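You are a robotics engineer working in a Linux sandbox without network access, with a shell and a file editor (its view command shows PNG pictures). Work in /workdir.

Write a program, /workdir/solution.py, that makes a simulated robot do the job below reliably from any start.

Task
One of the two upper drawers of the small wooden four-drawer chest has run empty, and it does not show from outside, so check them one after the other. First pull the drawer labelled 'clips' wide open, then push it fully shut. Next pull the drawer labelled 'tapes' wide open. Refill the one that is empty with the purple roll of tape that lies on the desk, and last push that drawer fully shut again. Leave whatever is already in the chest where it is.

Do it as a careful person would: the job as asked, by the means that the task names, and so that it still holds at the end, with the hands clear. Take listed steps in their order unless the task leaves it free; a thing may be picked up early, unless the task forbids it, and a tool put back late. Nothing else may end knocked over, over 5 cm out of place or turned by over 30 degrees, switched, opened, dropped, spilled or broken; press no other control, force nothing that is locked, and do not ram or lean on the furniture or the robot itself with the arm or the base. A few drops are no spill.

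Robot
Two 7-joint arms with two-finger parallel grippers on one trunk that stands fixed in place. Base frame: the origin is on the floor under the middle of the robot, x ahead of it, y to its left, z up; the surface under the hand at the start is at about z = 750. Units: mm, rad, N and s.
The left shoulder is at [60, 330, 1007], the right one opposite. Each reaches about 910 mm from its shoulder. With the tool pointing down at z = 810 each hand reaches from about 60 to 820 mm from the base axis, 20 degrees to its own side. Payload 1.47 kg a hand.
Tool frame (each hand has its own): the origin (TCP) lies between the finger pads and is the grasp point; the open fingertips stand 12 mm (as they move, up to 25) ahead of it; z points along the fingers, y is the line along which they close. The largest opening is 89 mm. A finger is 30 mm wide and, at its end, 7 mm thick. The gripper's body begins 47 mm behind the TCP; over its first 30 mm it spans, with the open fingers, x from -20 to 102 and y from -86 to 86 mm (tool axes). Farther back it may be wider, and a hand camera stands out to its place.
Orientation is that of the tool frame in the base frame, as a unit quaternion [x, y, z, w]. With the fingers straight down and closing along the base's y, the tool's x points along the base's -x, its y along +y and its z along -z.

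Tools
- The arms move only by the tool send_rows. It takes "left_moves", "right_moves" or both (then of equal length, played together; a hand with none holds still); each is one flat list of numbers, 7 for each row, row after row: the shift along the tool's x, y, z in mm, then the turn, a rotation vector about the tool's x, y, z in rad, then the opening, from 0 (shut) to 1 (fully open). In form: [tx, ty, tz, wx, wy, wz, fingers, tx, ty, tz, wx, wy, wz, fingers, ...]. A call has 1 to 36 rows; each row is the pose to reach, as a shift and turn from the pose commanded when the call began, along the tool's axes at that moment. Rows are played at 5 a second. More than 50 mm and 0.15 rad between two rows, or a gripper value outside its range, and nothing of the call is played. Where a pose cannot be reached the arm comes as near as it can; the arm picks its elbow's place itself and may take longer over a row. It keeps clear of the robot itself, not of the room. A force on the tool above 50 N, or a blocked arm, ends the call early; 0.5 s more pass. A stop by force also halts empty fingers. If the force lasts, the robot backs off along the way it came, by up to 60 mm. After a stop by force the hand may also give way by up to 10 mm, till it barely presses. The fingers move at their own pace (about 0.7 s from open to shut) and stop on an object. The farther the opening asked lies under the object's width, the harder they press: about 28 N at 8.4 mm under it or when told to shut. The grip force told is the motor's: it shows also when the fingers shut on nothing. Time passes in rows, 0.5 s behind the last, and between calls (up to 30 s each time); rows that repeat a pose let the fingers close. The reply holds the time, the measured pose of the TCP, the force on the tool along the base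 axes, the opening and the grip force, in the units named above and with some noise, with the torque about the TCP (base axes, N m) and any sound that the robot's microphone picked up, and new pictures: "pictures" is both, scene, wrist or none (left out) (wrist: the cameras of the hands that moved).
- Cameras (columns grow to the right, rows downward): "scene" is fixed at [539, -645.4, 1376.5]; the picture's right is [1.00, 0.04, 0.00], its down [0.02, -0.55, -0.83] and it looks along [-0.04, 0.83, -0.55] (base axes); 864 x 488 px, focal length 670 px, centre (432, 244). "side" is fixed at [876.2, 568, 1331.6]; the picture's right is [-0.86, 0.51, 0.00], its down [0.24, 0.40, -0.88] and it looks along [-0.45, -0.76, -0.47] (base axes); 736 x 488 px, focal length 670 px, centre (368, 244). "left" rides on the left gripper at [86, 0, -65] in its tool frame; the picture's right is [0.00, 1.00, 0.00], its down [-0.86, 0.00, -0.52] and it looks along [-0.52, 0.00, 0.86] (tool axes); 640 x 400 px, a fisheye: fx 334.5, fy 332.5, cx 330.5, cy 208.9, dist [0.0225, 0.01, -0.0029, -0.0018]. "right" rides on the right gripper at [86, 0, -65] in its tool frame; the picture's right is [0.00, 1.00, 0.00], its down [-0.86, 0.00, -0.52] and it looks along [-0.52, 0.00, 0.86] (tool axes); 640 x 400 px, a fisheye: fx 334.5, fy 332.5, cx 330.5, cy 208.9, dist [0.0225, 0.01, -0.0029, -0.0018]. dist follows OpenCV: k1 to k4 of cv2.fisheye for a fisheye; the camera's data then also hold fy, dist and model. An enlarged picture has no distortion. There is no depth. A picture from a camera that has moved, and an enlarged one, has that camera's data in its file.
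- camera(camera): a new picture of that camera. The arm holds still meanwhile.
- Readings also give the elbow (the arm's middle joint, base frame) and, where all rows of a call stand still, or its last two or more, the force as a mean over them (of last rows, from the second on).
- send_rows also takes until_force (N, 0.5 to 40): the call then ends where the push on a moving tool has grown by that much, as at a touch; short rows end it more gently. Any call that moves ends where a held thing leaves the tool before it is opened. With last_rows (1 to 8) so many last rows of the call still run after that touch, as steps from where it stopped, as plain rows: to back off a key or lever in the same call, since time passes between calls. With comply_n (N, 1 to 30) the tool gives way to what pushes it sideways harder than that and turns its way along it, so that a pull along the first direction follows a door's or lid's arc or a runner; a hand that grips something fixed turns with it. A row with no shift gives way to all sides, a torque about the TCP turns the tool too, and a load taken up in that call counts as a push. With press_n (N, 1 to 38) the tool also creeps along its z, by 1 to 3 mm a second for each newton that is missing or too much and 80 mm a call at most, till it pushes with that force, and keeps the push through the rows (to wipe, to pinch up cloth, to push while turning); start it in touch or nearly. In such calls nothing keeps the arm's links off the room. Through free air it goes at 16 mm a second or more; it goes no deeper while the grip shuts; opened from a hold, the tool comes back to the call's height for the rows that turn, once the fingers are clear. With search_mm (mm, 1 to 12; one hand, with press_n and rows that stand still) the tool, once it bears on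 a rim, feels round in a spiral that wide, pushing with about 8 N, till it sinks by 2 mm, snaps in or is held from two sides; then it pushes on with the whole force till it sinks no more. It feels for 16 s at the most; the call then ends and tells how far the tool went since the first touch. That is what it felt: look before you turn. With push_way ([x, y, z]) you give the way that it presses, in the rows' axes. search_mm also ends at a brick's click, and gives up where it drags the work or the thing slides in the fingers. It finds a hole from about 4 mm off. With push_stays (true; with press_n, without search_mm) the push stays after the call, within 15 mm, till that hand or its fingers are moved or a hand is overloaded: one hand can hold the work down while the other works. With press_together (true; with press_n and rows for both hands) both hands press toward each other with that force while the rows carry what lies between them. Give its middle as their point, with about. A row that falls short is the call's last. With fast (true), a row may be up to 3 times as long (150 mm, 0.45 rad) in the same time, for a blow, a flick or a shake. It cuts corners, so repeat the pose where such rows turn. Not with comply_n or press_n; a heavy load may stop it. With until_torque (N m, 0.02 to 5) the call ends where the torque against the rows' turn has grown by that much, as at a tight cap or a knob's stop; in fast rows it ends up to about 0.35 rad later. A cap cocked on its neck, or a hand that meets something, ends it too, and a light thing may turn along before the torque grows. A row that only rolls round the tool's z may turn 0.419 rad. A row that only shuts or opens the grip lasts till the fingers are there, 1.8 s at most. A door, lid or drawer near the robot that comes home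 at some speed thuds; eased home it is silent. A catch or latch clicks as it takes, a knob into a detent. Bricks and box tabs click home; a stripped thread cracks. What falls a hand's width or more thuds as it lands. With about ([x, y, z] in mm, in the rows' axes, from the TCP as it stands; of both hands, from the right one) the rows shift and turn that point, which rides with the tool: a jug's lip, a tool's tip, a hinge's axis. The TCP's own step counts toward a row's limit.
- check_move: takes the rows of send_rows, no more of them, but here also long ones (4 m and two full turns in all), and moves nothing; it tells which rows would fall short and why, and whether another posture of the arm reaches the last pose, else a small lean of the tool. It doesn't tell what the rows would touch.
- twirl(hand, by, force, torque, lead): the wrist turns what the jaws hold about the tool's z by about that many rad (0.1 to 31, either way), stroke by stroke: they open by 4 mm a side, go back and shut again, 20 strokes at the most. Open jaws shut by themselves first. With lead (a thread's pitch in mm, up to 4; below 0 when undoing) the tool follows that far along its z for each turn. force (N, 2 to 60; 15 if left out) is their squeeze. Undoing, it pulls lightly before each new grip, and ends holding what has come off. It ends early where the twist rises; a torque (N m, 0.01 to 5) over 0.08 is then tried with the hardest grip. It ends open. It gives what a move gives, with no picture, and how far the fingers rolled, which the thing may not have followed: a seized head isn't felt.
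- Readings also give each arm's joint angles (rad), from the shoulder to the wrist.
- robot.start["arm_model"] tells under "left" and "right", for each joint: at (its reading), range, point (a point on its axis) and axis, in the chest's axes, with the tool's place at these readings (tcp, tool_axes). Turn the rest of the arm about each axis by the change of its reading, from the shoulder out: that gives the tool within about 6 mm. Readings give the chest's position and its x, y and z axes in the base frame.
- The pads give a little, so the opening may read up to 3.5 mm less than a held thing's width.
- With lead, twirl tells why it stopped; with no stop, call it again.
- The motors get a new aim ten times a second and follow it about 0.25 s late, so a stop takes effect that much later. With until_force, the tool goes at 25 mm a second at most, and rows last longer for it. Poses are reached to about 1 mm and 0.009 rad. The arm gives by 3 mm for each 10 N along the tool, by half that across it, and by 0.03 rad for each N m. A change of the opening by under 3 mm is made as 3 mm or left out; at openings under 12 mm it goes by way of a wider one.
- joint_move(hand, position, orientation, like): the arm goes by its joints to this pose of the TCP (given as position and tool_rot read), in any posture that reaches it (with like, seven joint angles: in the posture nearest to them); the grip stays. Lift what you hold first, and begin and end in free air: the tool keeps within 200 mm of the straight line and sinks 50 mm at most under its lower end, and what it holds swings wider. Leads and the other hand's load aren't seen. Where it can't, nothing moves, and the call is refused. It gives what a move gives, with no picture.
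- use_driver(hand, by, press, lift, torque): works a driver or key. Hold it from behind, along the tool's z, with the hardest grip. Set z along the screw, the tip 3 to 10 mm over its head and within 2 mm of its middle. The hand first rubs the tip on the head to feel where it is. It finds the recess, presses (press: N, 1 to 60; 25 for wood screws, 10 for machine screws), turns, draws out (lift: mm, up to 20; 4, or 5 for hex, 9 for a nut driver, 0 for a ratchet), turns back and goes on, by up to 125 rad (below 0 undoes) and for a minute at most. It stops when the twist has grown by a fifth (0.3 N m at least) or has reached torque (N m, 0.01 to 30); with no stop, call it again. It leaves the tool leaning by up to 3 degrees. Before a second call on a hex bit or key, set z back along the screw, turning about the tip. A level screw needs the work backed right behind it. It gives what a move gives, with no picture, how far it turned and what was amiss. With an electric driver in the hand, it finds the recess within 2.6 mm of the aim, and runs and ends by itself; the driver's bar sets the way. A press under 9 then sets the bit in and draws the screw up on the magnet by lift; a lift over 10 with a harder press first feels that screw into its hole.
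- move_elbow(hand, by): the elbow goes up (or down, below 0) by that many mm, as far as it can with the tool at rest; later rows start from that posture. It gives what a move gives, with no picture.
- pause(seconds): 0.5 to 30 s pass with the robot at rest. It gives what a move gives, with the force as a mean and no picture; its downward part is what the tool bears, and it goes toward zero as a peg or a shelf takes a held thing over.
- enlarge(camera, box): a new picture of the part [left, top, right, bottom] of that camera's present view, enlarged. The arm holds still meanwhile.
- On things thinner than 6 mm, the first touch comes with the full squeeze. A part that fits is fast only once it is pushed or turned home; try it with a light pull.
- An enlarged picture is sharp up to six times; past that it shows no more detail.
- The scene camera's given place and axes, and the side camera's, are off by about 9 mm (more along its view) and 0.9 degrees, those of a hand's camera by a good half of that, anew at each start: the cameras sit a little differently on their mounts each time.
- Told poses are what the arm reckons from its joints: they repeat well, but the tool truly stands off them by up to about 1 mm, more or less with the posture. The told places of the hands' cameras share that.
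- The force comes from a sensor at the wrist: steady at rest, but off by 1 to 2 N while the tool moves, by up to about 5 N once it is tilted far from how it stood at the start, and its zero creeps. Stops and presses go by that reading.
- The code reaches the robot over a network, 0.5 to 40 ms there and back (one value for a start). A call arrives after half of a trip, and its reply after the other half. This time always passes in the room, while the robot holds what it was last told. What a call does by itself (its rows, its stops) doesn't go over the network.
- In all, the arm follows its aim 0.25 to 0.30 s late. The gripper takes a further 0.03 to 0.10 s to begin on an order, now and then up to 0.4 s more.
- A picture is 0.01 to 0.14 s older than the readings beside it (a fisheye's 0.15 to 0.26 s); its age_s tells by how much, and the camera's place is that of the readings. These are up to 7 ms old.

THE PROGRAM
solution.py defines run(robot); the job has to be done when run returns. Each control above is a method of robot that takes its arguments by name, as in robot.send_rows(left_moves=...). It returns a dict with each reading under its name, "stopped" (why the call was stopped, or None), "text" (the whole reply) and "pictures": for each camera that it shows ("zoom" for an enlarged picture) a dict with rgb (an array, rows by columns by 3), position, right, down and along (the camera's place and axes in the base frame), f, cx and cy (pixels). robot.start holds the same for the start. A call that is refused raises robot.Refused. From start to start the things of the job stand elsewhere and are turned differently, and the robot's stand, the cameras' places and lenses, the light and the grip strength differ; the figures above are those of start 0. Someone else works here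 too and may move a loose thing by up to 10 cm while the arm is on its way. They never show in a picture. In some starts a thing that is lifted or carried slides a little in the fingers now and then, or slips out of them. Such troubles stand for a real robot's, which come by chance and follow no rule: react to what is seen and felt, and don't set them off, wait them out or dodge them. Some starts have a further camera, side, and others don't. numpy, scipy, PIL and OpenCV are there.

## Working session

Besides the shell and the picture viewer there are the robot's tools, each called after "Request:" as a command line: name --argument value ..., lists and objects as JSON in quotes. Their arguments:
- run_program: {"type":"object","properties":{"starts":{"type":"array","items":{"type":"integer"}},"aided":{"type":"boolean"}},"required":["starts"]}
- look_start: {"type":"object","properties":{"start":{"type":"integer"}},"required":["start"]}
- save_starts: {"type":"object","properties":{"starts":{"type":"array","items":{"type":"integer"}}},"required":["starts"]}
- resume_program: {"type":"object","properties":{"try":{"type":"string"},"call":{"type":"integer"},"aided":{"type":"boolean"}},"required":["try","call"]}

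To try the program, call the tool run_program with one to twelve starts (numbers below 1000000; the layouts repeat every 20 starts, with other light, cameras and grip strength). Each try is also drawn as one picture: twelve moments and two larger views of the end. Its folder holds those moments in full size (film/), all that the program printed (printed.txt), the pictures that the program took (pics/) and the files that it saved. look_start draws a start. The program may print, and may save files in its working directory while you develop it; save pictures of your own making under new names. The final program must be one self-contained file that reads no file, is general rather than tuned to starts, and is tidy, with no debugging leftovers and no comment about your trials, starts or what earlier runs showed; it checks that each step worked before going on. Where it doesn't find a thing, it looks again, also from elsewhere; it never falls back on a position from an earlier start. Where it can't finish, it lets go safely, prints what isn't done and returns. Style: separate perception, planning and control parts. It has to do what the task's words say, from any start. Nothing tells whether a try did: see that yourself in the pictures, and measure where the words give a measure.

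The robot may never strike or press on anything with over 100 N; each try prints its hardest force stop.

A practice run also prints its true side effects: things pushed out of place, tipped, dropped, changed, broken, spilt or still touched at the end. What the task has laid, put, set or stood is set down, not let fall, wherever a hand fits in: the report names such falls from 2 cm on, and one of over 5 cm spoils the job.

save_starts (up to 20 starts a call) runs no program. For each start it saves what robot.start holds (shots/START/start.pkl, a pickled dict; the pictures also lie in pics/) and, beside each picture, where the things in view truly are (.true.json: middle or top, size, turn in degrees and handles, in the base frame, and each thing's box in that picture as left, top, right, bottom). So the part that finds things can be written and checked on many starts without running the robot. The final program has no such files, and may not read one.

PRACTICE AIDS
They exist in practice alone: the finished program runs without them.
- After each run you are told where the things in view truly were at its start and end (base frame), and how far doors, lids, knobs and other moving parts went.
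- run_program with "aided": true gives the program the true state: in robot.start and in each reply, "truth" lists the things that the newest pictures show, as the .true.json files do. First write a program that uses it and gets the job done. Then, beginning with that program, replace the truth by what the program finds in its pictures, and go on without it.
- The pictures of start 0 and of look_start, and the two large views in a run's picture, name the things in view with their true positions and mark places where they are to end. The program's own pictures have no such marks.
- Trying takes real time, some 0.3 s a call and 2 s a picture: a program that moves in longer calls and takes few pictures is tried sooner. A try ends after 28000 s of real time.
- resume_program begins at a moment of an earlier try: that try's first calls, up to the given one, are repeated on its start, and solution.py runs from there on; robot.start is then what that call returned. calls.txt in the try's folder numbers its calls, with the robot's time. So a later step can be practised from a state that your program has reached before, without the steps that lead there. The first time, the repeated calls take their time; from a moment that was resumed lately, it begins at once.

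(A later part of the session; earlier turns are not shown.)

View /workdir/view/scene0.jpg

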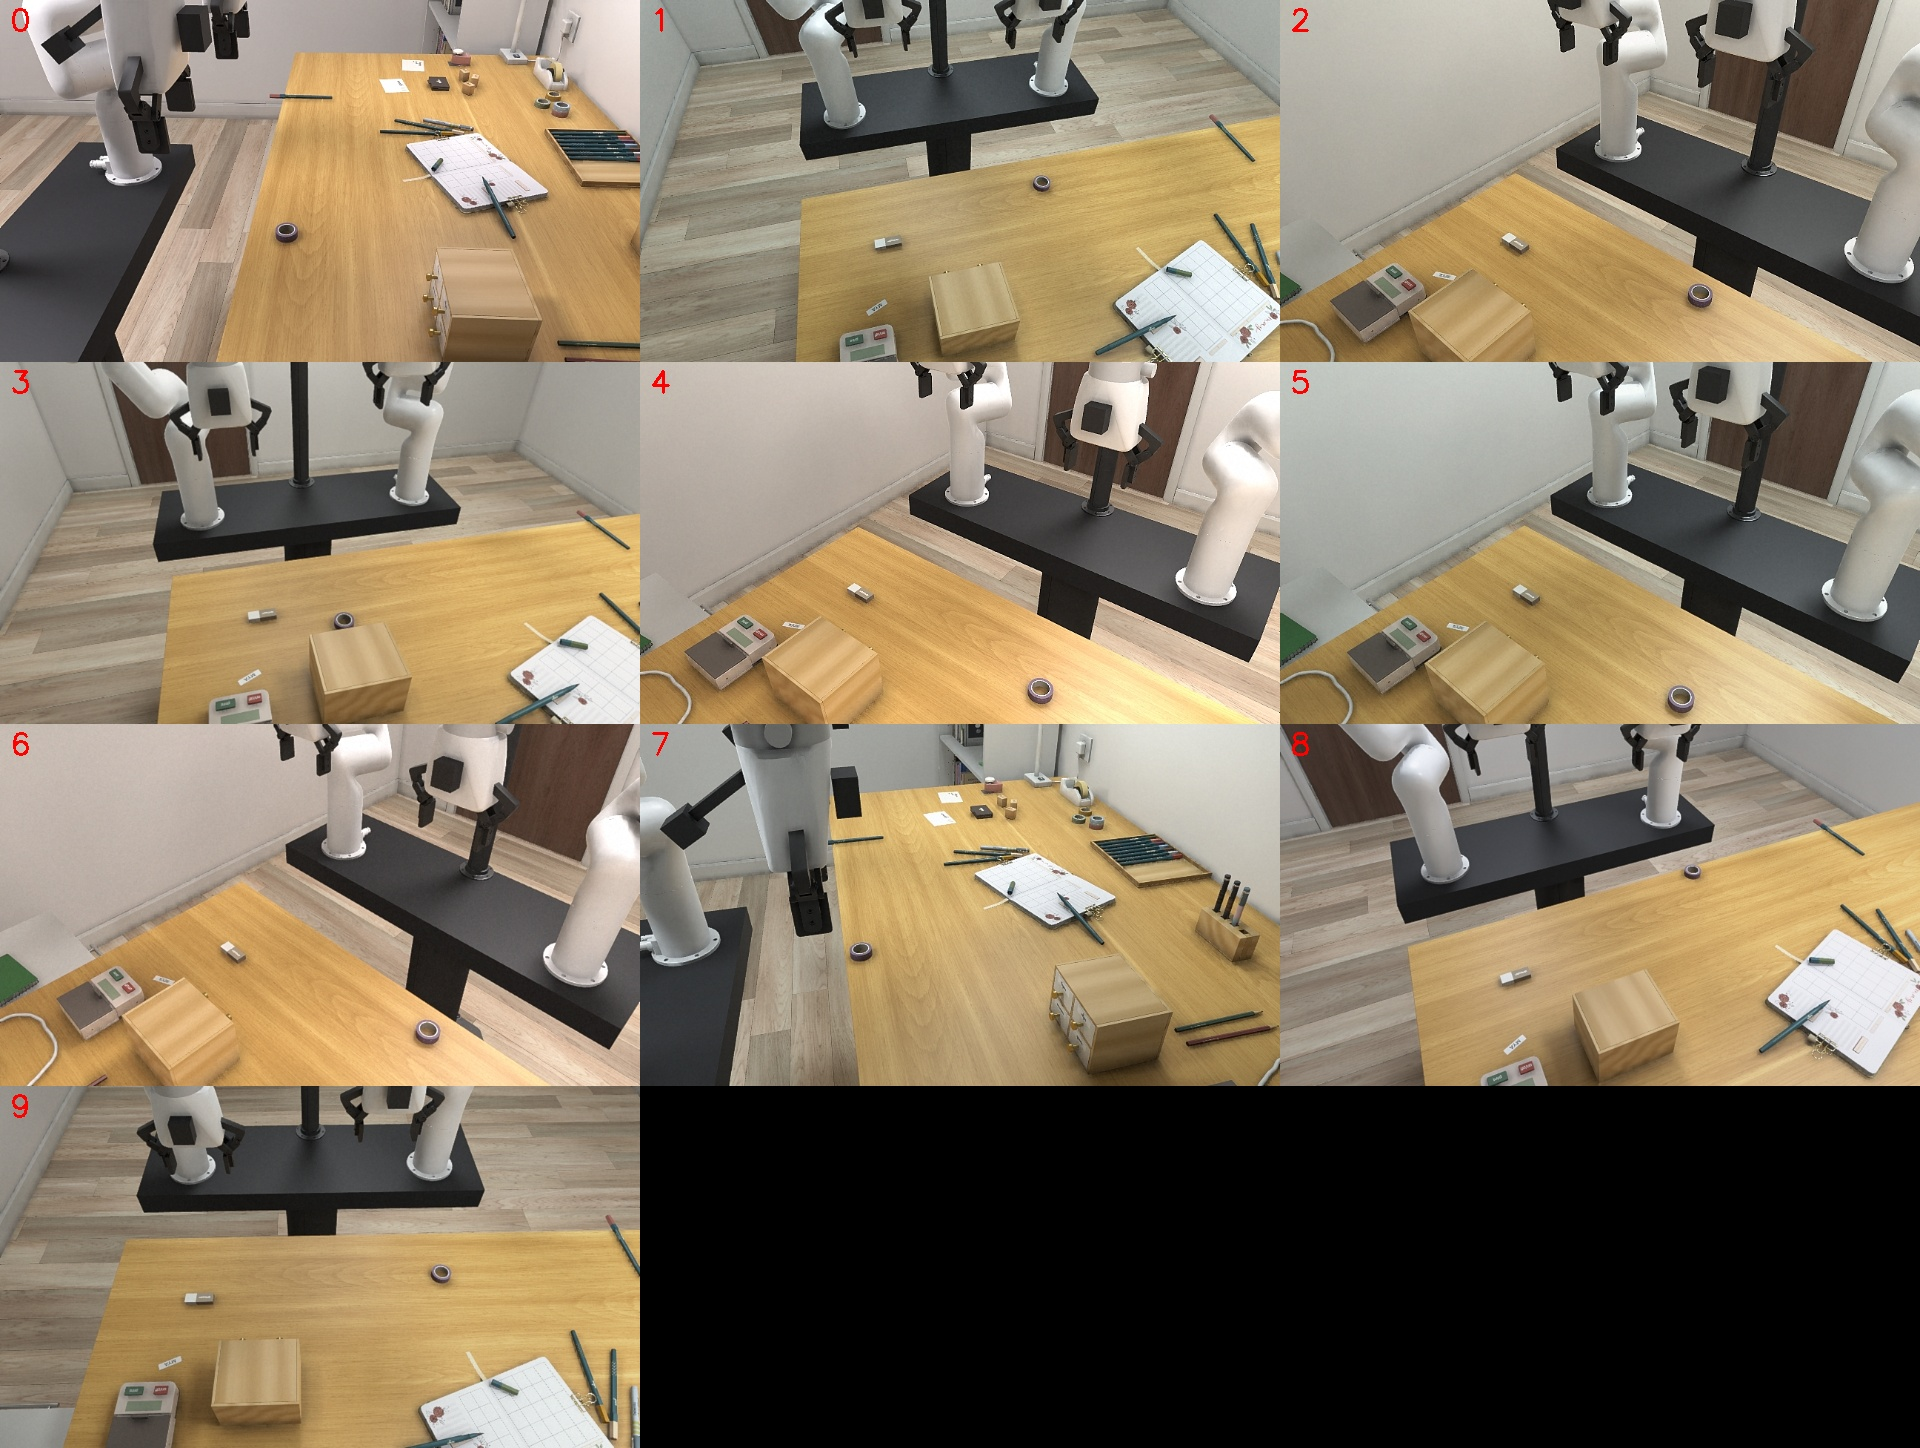

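View /workdir/view/right0.jpg

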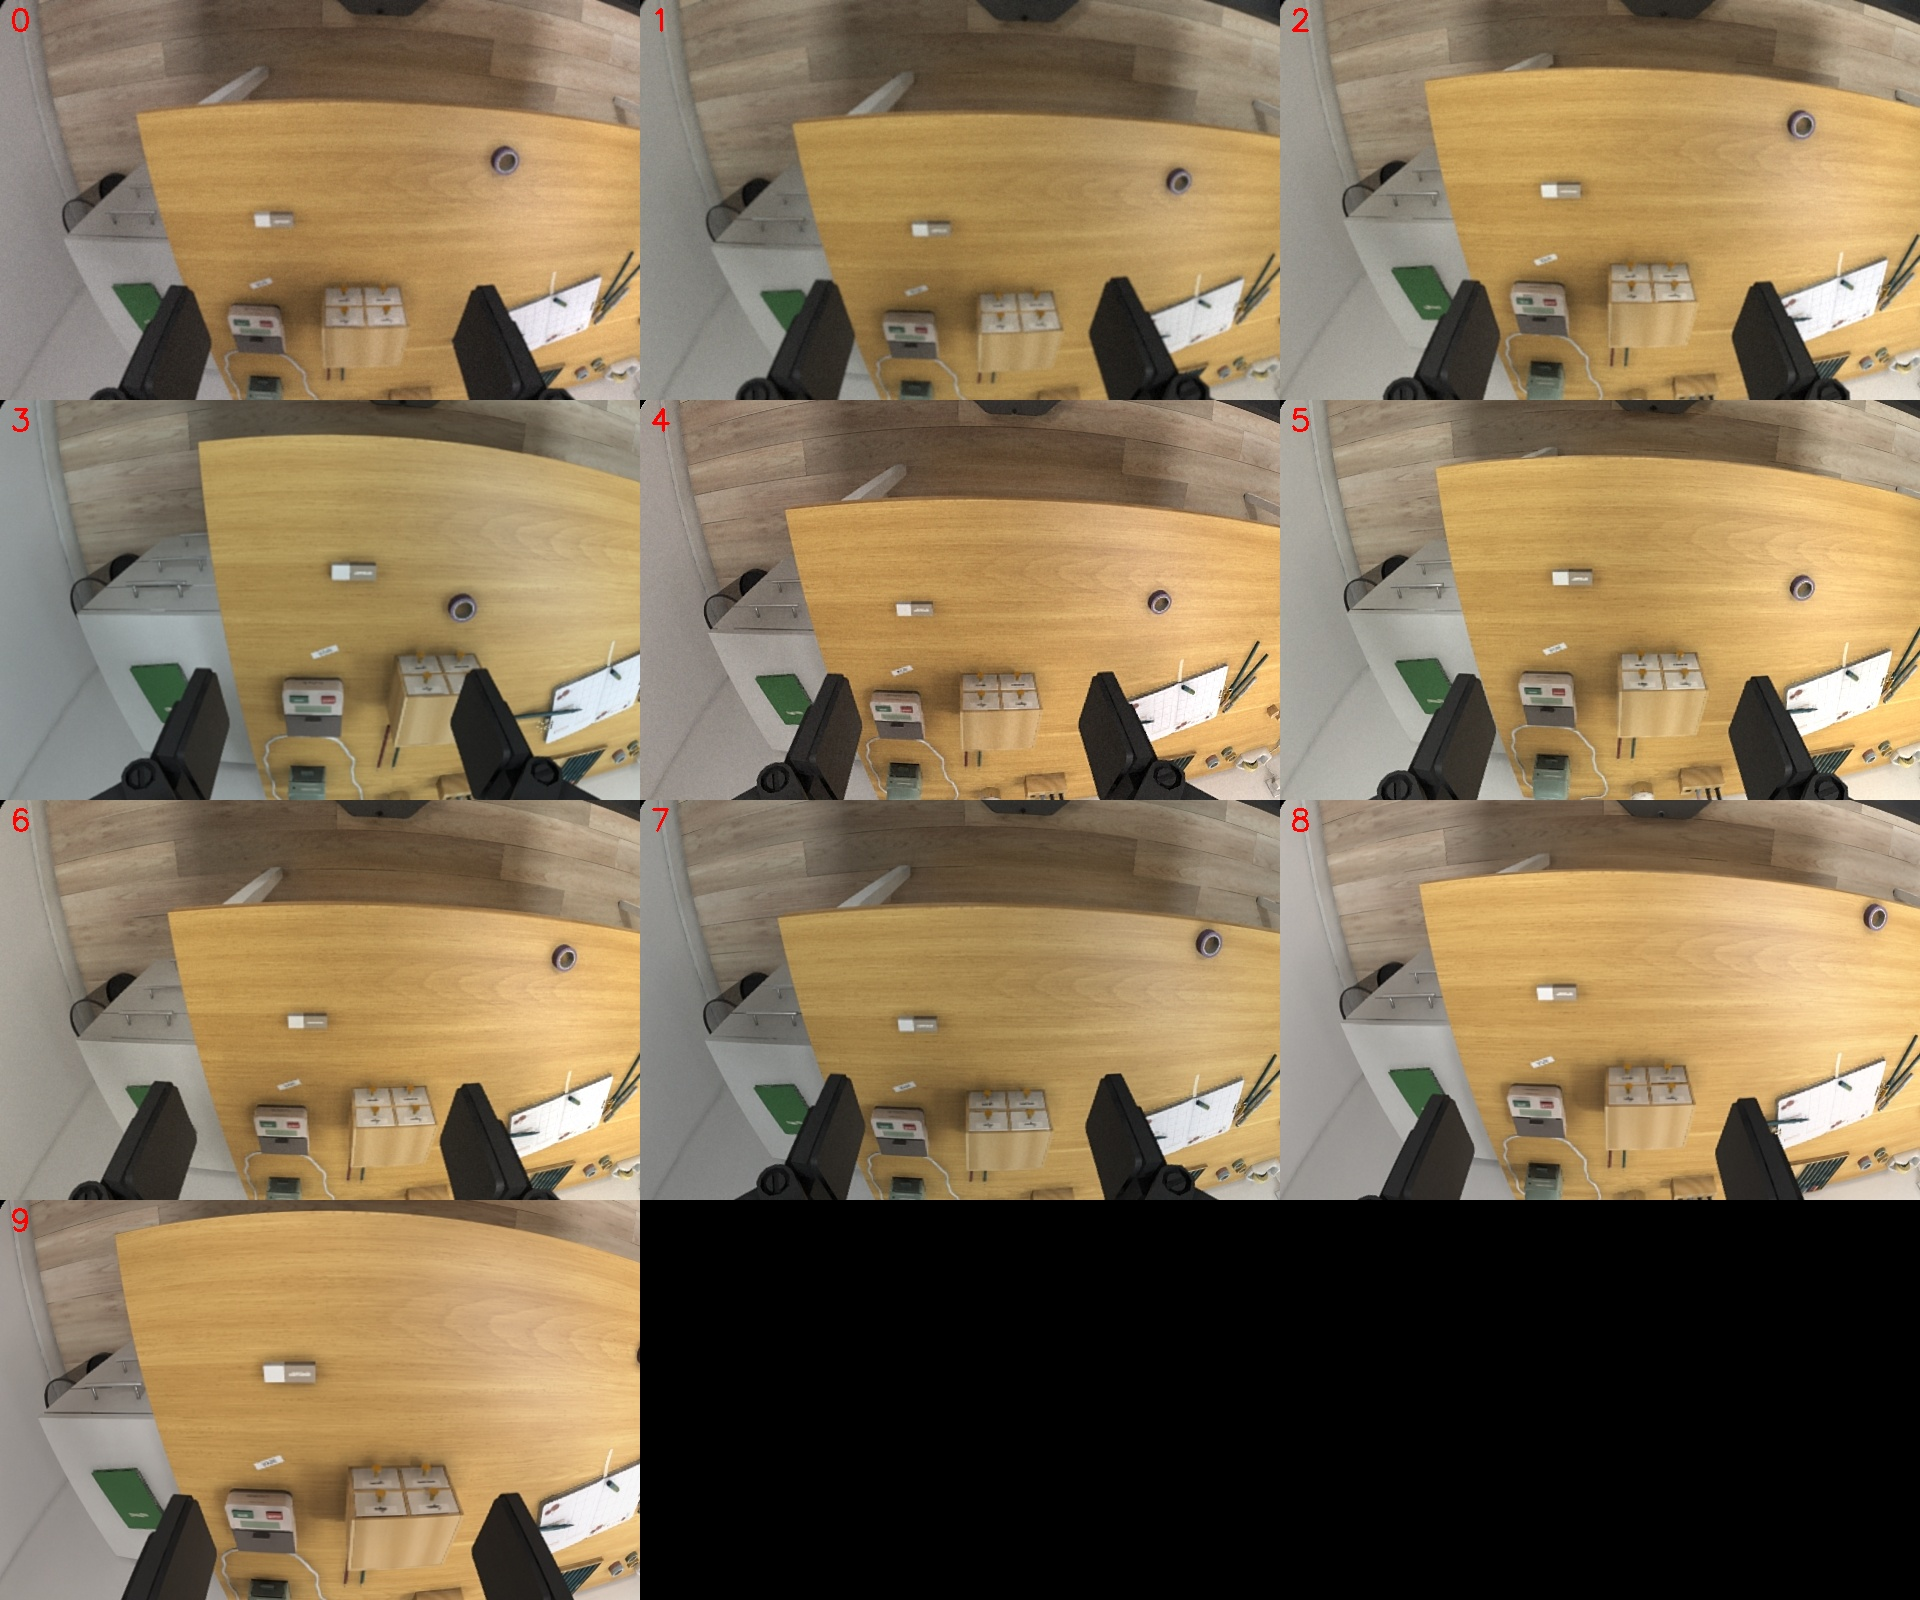

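View /workdir/view/scene1.jpg

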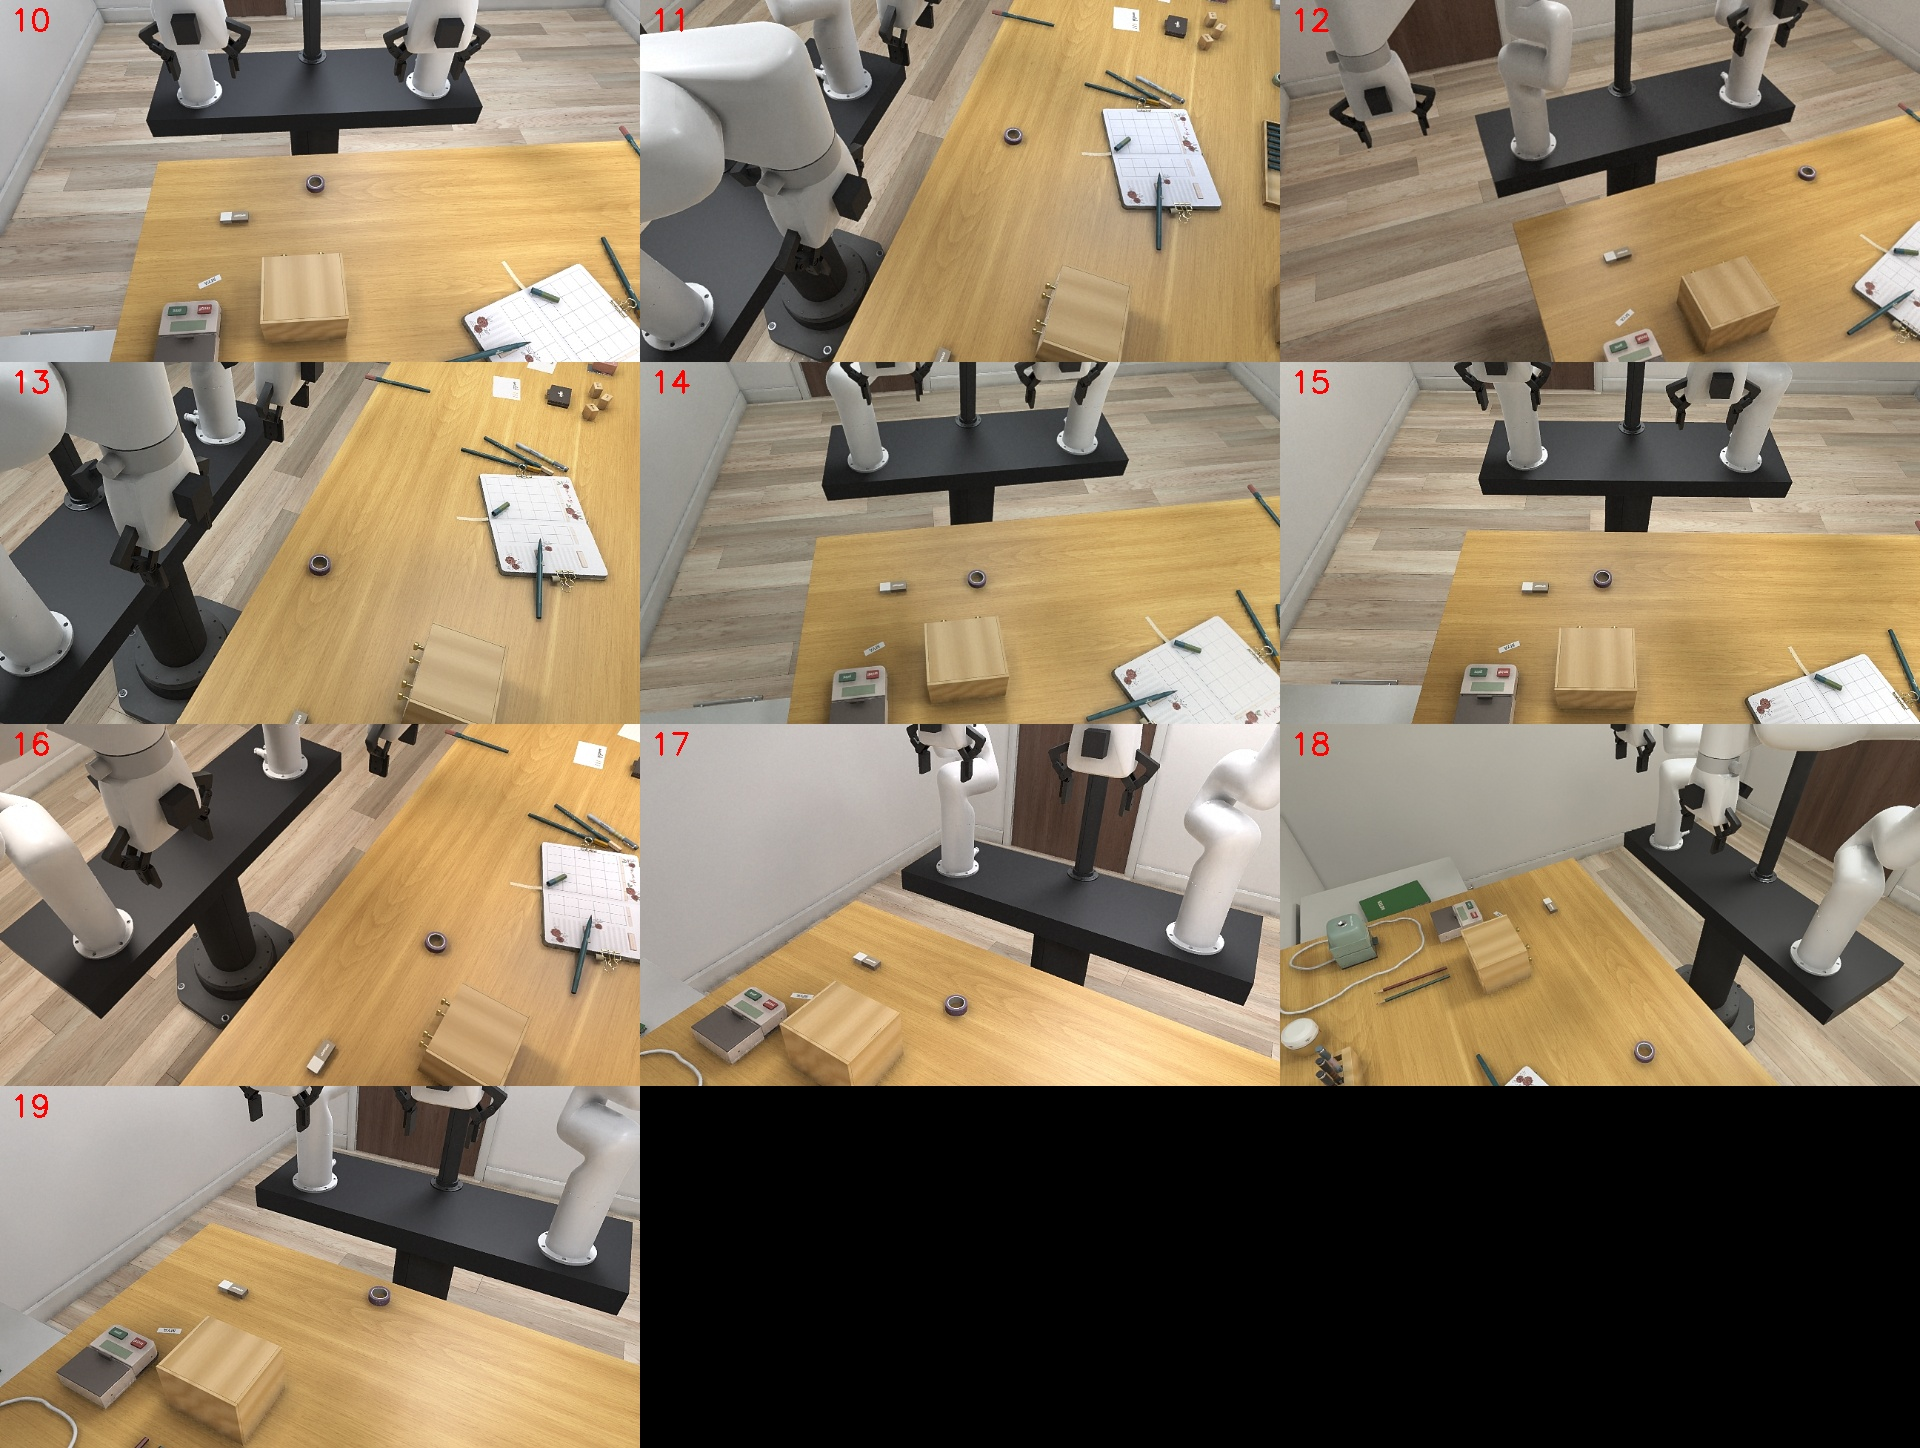

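```bash
cd /workdir; cat > tools/base.py <<'E'
import numpy as np, pickle, cv2
from scipy.spatial.transform import Rotation as Rot

def pose(r,h):
    return np.array(r[h+'_position'],float), Rot.from_quat(r[h+'_tool_rot'])
DOWN=Rot.from_quat([0,1,0,0])
def ori(pitch=0,yaw=0,side=0):
    return Rot.from_euler('z',yaw,degrees=True)*Rot.from_euler('x',side,degrees=True)*Rot.from_euler('y',-pitch,degrees=True)*DOWN
class A:
    def __init__(s,robot):
        s.r=robot; s.last=robot.start; s.log=[]; s.g={'left':1,'right':1}
    def rec(s,tag,r):
        s.log.append((tag,{k:v for k,v in r.items()}))
    def rows(s,h,p,R,g,step=40,rs=0.12):
        p0,R0=pose(s.last,h)
        d=R0.inv().apply(np.array(p)-p0); w=(R0.inv()*R).as_rotvec()
        n=int(max(1,np.ceil(np.linalg.norm(d)/step),np.ceil(np.linalg.norm(w)/rs)))
        return [float(x) for i in range(1,n+1) for x in [*(d*i/n),*(w*i/n),g]]
    def go(s,h,p,R=None,g=None,step=40,hold=0,**k):
        if R is None: R=pose(s.last,h)[1]
        if g is None: g=s.g[h]
        s.g[h]=g
        rows=s.rows(h,p,R,g,step); rows+=rows[-7:]*hold
        r=s.r.send_rows(**{h+'_moves':rows},**k)
        s.last=r
        q,Q=pose(r,h)
        print('go',h,np.round(p,1),'->',q,'rot err',np.round((Q.inv()*R).as_rotvec(),4),'F',r[h+'_ft_force'],'w',r[h+'_gripper_width'],r[h+'_grasp_force'],r['stopped'],'t',r['time'])
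        return r
    def pic(s,cam,tag):
        r=s.r.camera(camera=cam); s.rec(tag,r); return r
    def zoom(s,cam,box,tag):
        r=s.r.enlarge(camera=cam,box=box); s.rec(tag,r); return r
    def save(s,n='log.pkl'):
        pickle.dump(s.log,open(n,'wb'))
def truth(r,name,key='centre'):
    for t in r['truth']:
        if t['name']==name and key in t: return t
E
cat tools/base.py > solution.py; cat >> solution.py <<'E'
def run(robot):
    a=A(robot)
    print(type(robot.start['truth']), robot.start['truth'])
    k1=np.array(truth(robot.start,"'clips' drawer")['handles'][0]); k2=np.array(truth(robot.start,"'tapes' drawer")['handles'][0])
    m=(k1+k2)/2
    r=robot.check_move(right_moves=[-500,0,200,0,0,0,1, -100,0,200,0,0,0,1]); print(r)
    r=a.go('right',m+[-120,0,140],ori(15)); print(r['text']); print(r.keys())
    r=a.pic('right','v1'); print(r['text'])
    r=a.zoom('right',[230,130,430,290],'z1'); print(r['text']); print({k:v for k,v in r['pictures']['zoom'].items() if k!='rgb'}, r['pictures']['zoom']['rgb'].shape)
    a.go('right',m+[-60,0,60],ori(25))
    a.pic('right','v2')
    a.zoom('right',[190,110,470,310],'z2')
    a.pic('scene','s'); a.pic('side','s')
    a.go('right',k1+[-40,0,10],ori(25),g=0.3,hold=3)
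    a.pic('right','v3')
    a.zoom('right',[190,110,470,400],'z3')
    a.pic('scene','s'); a.pic('side','s')
    a.zoom('scene',[440,280,700,480],'zs')
    a.zoom('side',[100,220,400,480],'zs')
    a.save()
E
```

```text
(no output)
```

Request:
run_program --starts '[0]' --aided true

```text
start 0: the program ran to its end; ended at 5 s after 16 calls; force stops 0; side effects: none; picture: runs/002_start0/film.png
truly, at the start (base frame, mm): 'clips' drawer middle [751.0, -139.0, 817.0], slid to 0.0 (shut 0.0, open 90.0); 'tapes' drawer middle [751.0, -70.0, 817.0], slid to 0.0 (shut 0.0, open 90.0); plum washi tape middle [445.0, 101.0, 758.0], turned 88.0 degrees; 'tapes' drawer top [759.0, -70.0, 805.0], turned -90.0 degrees; eraser middle [550.0, -250.0, 756.0], turned -90.0 degrees
truly, at the end (base frame, mm): 'clips' drawer middle [751.0, -139.0, 817.0], slid to 0.0 (shut 0.0, open 90.0); 'tapes' drawer middle [751.0, -70.0, 817.0], slid to 0.0 (shut 0.0, open 90.0); plum washi tape middle [445.0, 101.0, 758.0], turned 88.0 degrees; 'tapes' drawer top [759.0, -70.0, 805.0], turned -90.0 degrees; 'spare' drawer middle [751.0, -139.0, 770.0], slid to 0.0 (shut 0.0, open 90.0); small drawer chest middle [761.0, -105.0, 799.0], turned -90.0 degrees; 'erasers' drawer middle [751.0, -70.0, 770.0], slid to 0.0 (shut 0.0, open 90.0); eraser middle [550.0, -250.0, 756.0], turned -90.0 degrees; misspelt label middle [695.0, -290.0, 750.0], turned -66.0 degrees; label printer's power key middle [766.0, -284.0, 788.0], slid to -0.0 (shut 0.0, open 2.0); print key middle [766.0, -332.0, 788.0], slid to -0.0 (shut 0.0, open 2.0); label printer middle [810.0, -310.0, 768.0], turned -90.0 degrees; cassette flap middle [840.0, -310.0, 785.0], turned to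 -0.0 degrees (shut 0.0, open 110.0); HB pencil middle [966.0, -135.0, 754.0], turned -90.0 degrees; 2B pencil middle [966.0, -168.0, 754.0], turned -92.0 degrees; sage brush pen middle [868.0, 196.0, 767.0], turned 13.0 degrees
truly, parts that move: 'clips' drawer slides from 0 (shut) to 90 (open) mm: 0 at the start, 0 to 0 on the way, 0 at the end; 'tapes' drawer slides from 0 (shut) to 90 (open) mm: 0 at the start, 0 to 0 on the way, 0 at the end; 'spare' drawer slides from 0 (shut) to 90 (open) mm: 0 at the start, 0 to 0 on the way, 0 at the end; 'erasers' drawer slides from 0 (shut) to 90 (open) mm: 0 at the start, 0 to 0 on the way, 0 at the end; label printer's power key slides from 0 (shut) to 2 (open) mm: -0 at the start, -0 to -0 on the way, -0 at the end; print key slides from 0 (shut) to 2 (open) mm: -0 at the start, -0 to -0 on the way, -0 at the end; cassette flap turns from 0 (shut) to 110 (open) degrees: -0 at the start, -0 to -0 on the way, -0 at the end; binder clip lever turns from 0 (shut) to 67 (open) degrees: -0 at the start, -0 to -0 on the way, -0 at the end
: [0.0, 90.0]}, {'name': "'tapes' drawer", 'centre': [751.0, -70.0, 817.0], 'handles': [[688.0, -70.0, 818.0]], 'moves': 'slides', 'axis': [-1.0, 0.0, 0.0], 'now': 0.0, 'shut_open': [0.0, 90.0]}, {'name': 'plum washi tape', 'centre': [445.0, 101.0, 758.0], 'size': [43.0, 43.0, 15.0], 'yaw': 88.0, 'tilt': 0, 'foot_top_z': [750.0, 765.0]}, {'name': "'tapes' drawer", 'top': [759.0, -70.0, 805.0], 'size': [57.0, 105.0], 'yaw': -90.0}, {'name': 'eraser', 'centre': [550.0, -250.0, 756.0], 'size': [60.0, 22.0, 12.0], 'yaw': -90.0, 'tilt': 0, 'foot_top_z': [750.0, 762.0]}], 'pictures': {}}
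go right [ 568.  -104.5  958. ] -> [ 568.2 -104.8  958.4] rot err [ 0.002   0.0011 -0.0003] F [0.1, 0.3, -0.3] w 89.0 0.1 None t 2.0
time: 2.0
left_position: [382.5, 84.3, 1138.6]
left_tool_rot: [0.0, 1.0, 0.0, 0.0]
left_ft_force: [0.3, -0.2, 0.1]
left_torque: [0.03, 0.04, 0.0]
left_gripper_width: 89.0
left_grasp_force: 0.1
left_joint angles: [0.658, -0.218, -0.005, 1.778, -0.002, 1.581, -2.489]
left_elbow: [49.8, 338.0, 1304.3]
right_position: [568.2, -104.8, 958.4]
right_tool_rot: [0.0, 0.991, 0.001, 0.131]
right_ft_force: [0.1, 0.3, -0.3]
right_torque: [-0.06, -0.02, 0.0]
right_gripper_width: 89.0
right_grasp_force: 0.1
right_joint angles: [1.068, 0.164, -0.646, 1.983, -0.016, 0.789, -2.69]
right_elbow: [131.0, -267.0, 1289.0]
right joints allow a turn about the tool's z of: [6.283, -0.349]
chest position: [0.0, -0.1, 1007.2]
chest axes: [[1.0, 0.0001, 0.0], [-0.0001, 1.0, 0.0], [0.0, 0.0, 1.0]]
dict_keys(['stopped', 'text', 'time', 'left_position', 'left_tool_rot', 'left_ft_force', 'left_torque', 'left_gripper_width', 'left_grasp_force', 'left_joint angles', 'left_elbow', 'right_position', 'right_tool_rot', 'right_ft_force', 'right_torque', 'right_gripper_width', 'right_grasp_force', 'right_joint angles', 'right_elbow', "right joints allow a turn about the tool's z of", 'chest position', 'chest axes', 'truth', 'pictures'])
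taken
3.05 times; it has an f, cx and cy of its own
{'position': array([ 467.6, -104.6,  996.4]), 'right': array([7.0e-04, 1.0e+00, 1.9e-03]), 'down': array([ 0.6929, -0.0019,  0.721 ]), 'along': array([ 0.721 ,  0.0009, -0.6929]), 'f': 1021.0, 'cx': 321.4, 'cy': 316.0, 'age_s': 0.234} (640, 640, 3)
go right [ 628.  -104.5  878. ] -> [ 628.3 -104.3  877.7] rot err [-0.0043 -0.0031 -0.0011] F [0.0, 0.1, -0.1] w 89.0 0.0 None t 3.5
go right [ 648. -139.  828.] -> [ 647.2 -138.9  827.6] rot err [0.0048 0.0051 0.003 ] F [0.2, -0.1, -0.1] w 26.9 0.1 None t 5.2
```

```bash
cd /workdir; ls -R runs/002_start0; head -c 1500 runs/002_start0/printed.txt | tail -c 1000; echo; cat runs/002_start0/calls.txt | cut -c1-200; grep -n "check\|short" runs/002_start0/printed.txt | cut -c1-1200
```

```text
runs/002_start0:
calls.txt
film
film.png
log.pkl
pics
printed.txt
solution.py

runs/002_start0/film:
00_0s.png
01_0s.png
02_4s.png
03_4s.png
04_4s.png
05_4s.png
06_5s.png
07_5s.png
08_5s.png
09_5s.png
10_5s.png
11_5s.png

runs/002_start0/pics:
000_left.json
000_left.png
000_right.json
000_right.png
000_scene.json
000_scene.png
000_side.json
000_side.png
003_right.json
003_right.png
004_zoom.json
004_zoom.png
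006_right.json
006_right.png
007_zoom.json
007_zoom.png
008_scene.json
008_scene.png
009_side.json
009_side.png
011_right.json
011_right.png
012_zoom.json
012_zoom.png
013_scene.json
013_scene.png
014_side.json
014_side.png
015_zoom.json
015_zoom.png
016_zoom.json
016_zoom.png
_z': [750.0, 765.0]}, {'name': "'tapes' drawer", 'top': [759.0, -70.0, 805.0], 'size': [57.0, 105.0], 'yaw': -90.0}, {'name': 'eraser', 'centre': [550.0, -250.0, 756.0], 'size': [60.0, 22.0, 12.0], 'yaw': -90.0, 'tilt': 0, 'foot_top_z': [750.0, 762.0]}]
{'stopped': None, 'text': 'right hand would fall short: row 1, 2 (row 1: the arm is stretched; short by 143.0 mm and 0.0 rad; another posture of the arm reaches the last pose)', 'right hand would fall short': 'row 1, 2 (row 1: the arm is stretched; short by 143.0 mm and 0.0 rad; another posture of the arm reaches the last pose)', 'truth': [{'name': "'clips' drawer", 'centre': [751.0, -139.0, 817.0], 'handles': [[688.0, -139.0, 818.0]], 'moves': 'slides', 'axis': [-1.0, 0.0, 0.0], 'now': 0.0, 'shut_open': [0.0, 90.0]}, {'name': "'tapes' drawer", 'centre': [751.0, -70.0, 817.0], 'handles': [[688.0, -70.0, 818.0]], 'moves': 'slides', 'axis': [-1.0, 0.0, 0.0], 'now': 0.0, 'shut_open': [0.0, 90.0]}, {'name': 'plum washi tape', 'centre': [445
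1 0.1 s check_move
2 2.0 s send_rows
3 2.1 s camera
4 2.1 s enlarge
5 3.5 s send_rows
6 3.5 s camera
7 3.6 s enlarge
8 3.6 s camera
9 3.6 s camera
10 5.2 s send_rows
11 5.2 s camera
12 5.3 s enlarge
13 5.3 s camera
14 5.3 s camera
15 5.3 s enlarge
16 5.4 s enlarge
2:{'stopped': None, 'text': 'right hand would fall short: row 1, 2 (row 1: the arm is stretched; short by 143.0 mm and 0.0 rad; another posture of the arm reaches the last pose)', 'right hand would fall short': 'row 1, 2 (row 1: the arm is stretched; short by 143.0 mm and 0.0 rad; another posture of the arm reaches the last pose)', 'truth': [{'name': "'clips' drawer", 'centre': [751.0, -139.0, 817.0], 'handles': [[688.0, -139.0, 818.0]], 'moves': 'slides', 'axis': [-1.0, 0.0, 0.0], 'now': 0.0, 'shut_open': [0.0, 90.0]}, {'name': "'tapes' drawer", 'centre': [751.0, -70.0, 817.0], 'handles': [[688.0, -70.0, 818.0]], 'moves': 'slides', 'axis': [-1.0, 0.0, 0.0], 'now': 0.0, 'shut_open': [0.0, 90.0]}, {'name': 'plum washi tape', 'centre': [445.0, 101.0, 758.0], 'size': [43.0, 43.0, 15.0], 'yaw': 88.0, 'tilt': 0, 'foot_top_z': [750.0, 765.0]}, {'name': "'tapes' drawer", 'top': [759.0, -70.0, 805.0], 'size': [57.0, 105.0], 'yaw': -90.0}, {'name': 'eraser', 'centre': [550.0, -250.0, 756.0], 'size': [60.0, 22.0, 12.0], 'yaw': -90.0, 'tilt': 0, 'foot_top_z': [750.0, 762.0]}], 'pictures': {}}
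```

```bash
cd /workdir; cat > tools/mont.py <<'E'
import sys,cv2,numpy as np
# mont.py out cols w files...
out,cols,w=sys.argv[1],int(sys.argv[2]),int(sys.argv[3])
ims=[]
for f in sys.argv[4:]:
    im=cv2.imread(f); s=w/im.shape[1]; im=cv2.resize(im,None,fx=s,fy=s,interpolation=cv2.INTER_AREA if s<1 else cv2.INTER_CUBIC)[:,:w]
    im=np.pad(im,((0,0),(0,w-im.shape[1]),(0,0)))
    cv2.putText(im,'/'.join(x for x in f.split('/') if x not in('runs','pics'))[-34:-4],(4,16),0,0.5,(0,0,255),1); ims.append(im)
rows=[]
for i in range(0,len(ims),cols):
    r=ims[i:i+cols]; h=max(x.shape[0] for x in r)
    r=[np.pad(x,((0,h-x.shape[0]),(0,0),(0,0))) for x in r]+[np.zeros((h,w,3),np.uint8)]*(cols-len(r))
    rows.append(np.hstack(r))
cv2.imwrite(out,np.vstack(rows))
E
P=runs/002_start0/pics; python3 tools/mont.py view/a.jpg 3 640 $P/003_right.png $P/006_right.png $P/011_right.png $P/004_zoom.png $P/007_zoom.png $P/012_zoom.png $P/013_scene.png $P/015_zoom.png $P/016_zoom.png
```

```text
(no output)
```

View /workdir/view/a.jpg

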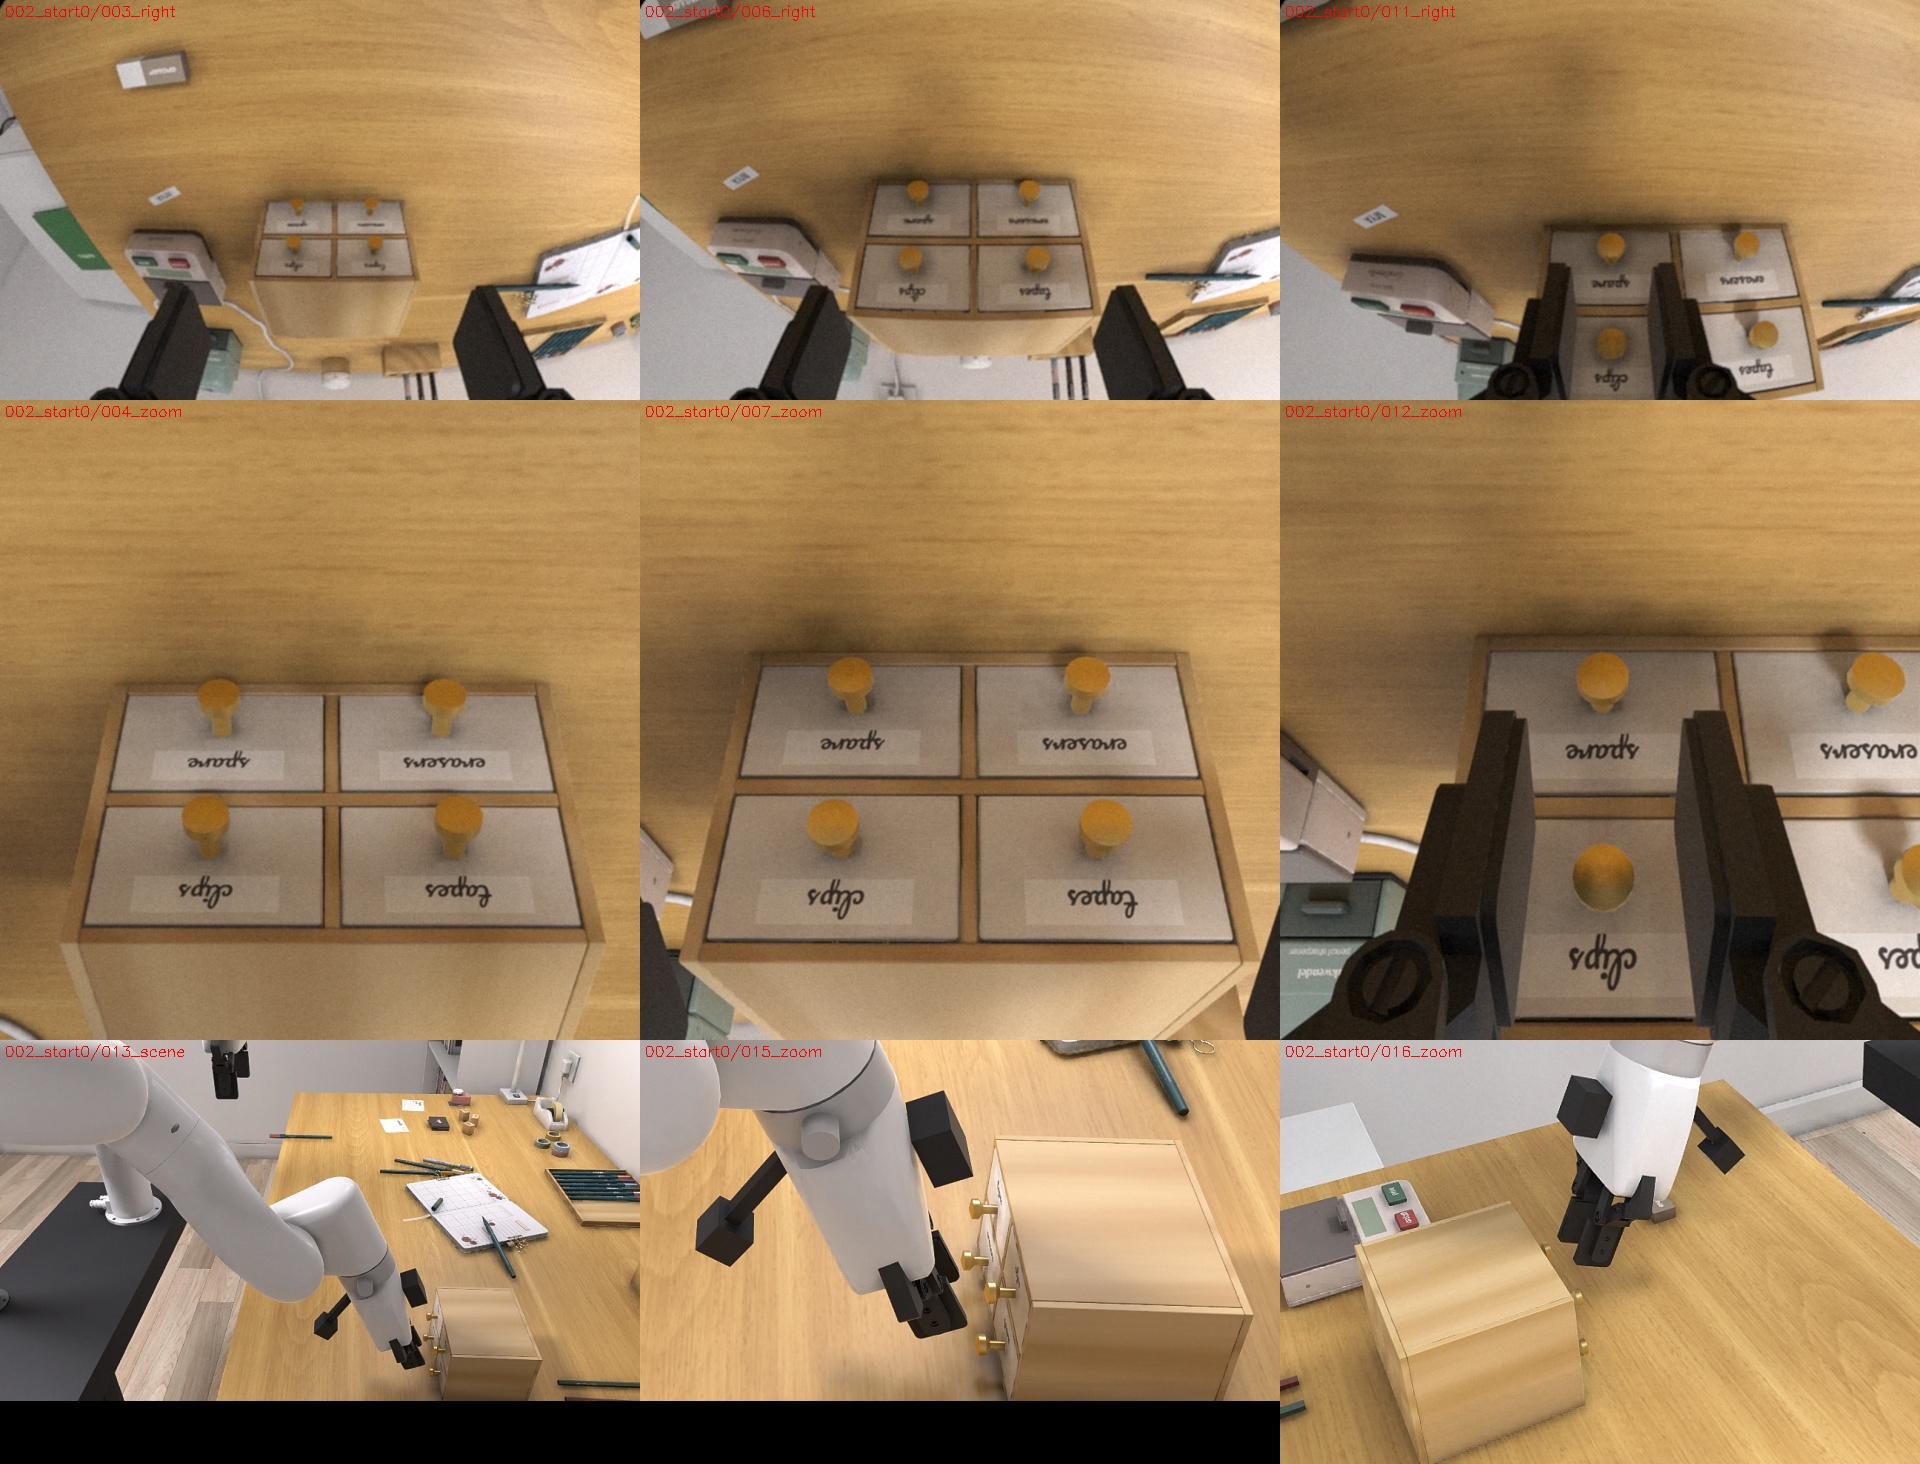

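```bash
cd /workdir; cat tools/base.py > solution.py; cat >> solution.py <<'E'
def show(r):
    print('    ',[(t['name'],t.get('now'),t.get('centre')) for t in r['truth'] if 'drawer' in t['name'] and 'centre' in t], [l for l in r['text'].split('\n') if 'sound' in l or 'hear' in l or 'micro' in l], [k for k in r if not k.startswith(('left','right','chest'))])
def run(robot):
    a=A(robot)
    k1=np.array(truth(robot.start,"'clips' drawer")['handles'][0]); k2=np.array(truth(robot.start,"'tapes' drawer")['handles'][0])
    R=ori(25)
    a.go('right',k1+[-50,0,30],R,g=0.35,hold=3)
    a.pic('right','v')
    for k in (k1,k2):
        g=k+[-13,0,7]
        a.go('right',g+[-25,0,0],R,g=0.35,hold=2)
        a.go('right',g,R,step=8,hold=2)
        r=a.go('right',g,R,g=0,hold=4); show(r); print(r['right_torque'])
        a.pic('right','v')
        for d in (3,10,30,60,80,86,89,91,93,95):
            r=a.go('right',g+[-d,0,0],R,step=8,hold=2); show(r)
        r=a.go('right',g+[-90,0,0],R,step=8,hold=2); show(r)
        a.pic('right','v');a.pic('scene','v')
        a.go('right',g+[-90,0,0],R,g=0.4,hold=3)
        a.go('right',g+[-110,0,10],R,step=10)
        a.go('right',g+[-110,0,90],R,g=1)
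        r=a.go('right',k+[10,0,110],ori(-5),hold=2); show(r)
        a.pic('right','in')
        a.zoom('right',[230,130,430,330],'inz')
        a.zoom('scene',[440,280,700,480],'zs')
        if k is k1:
            a.go('right',g+[-110,0,90],R,g=0.0)
            a.go('right',g+[-110,0,0],R,g=0.0,hold=2)
            for d in (90,60,30,20,15,13,11,9,7,5):
                r=a.go('right',g+[-d,0,0],R,step=8,hold=2); show(r)
            a.go('right',g+[-35,0,0],R,step=10)
            a.pic('right','v')
    a.save()
E
```

```text
(no output)
```

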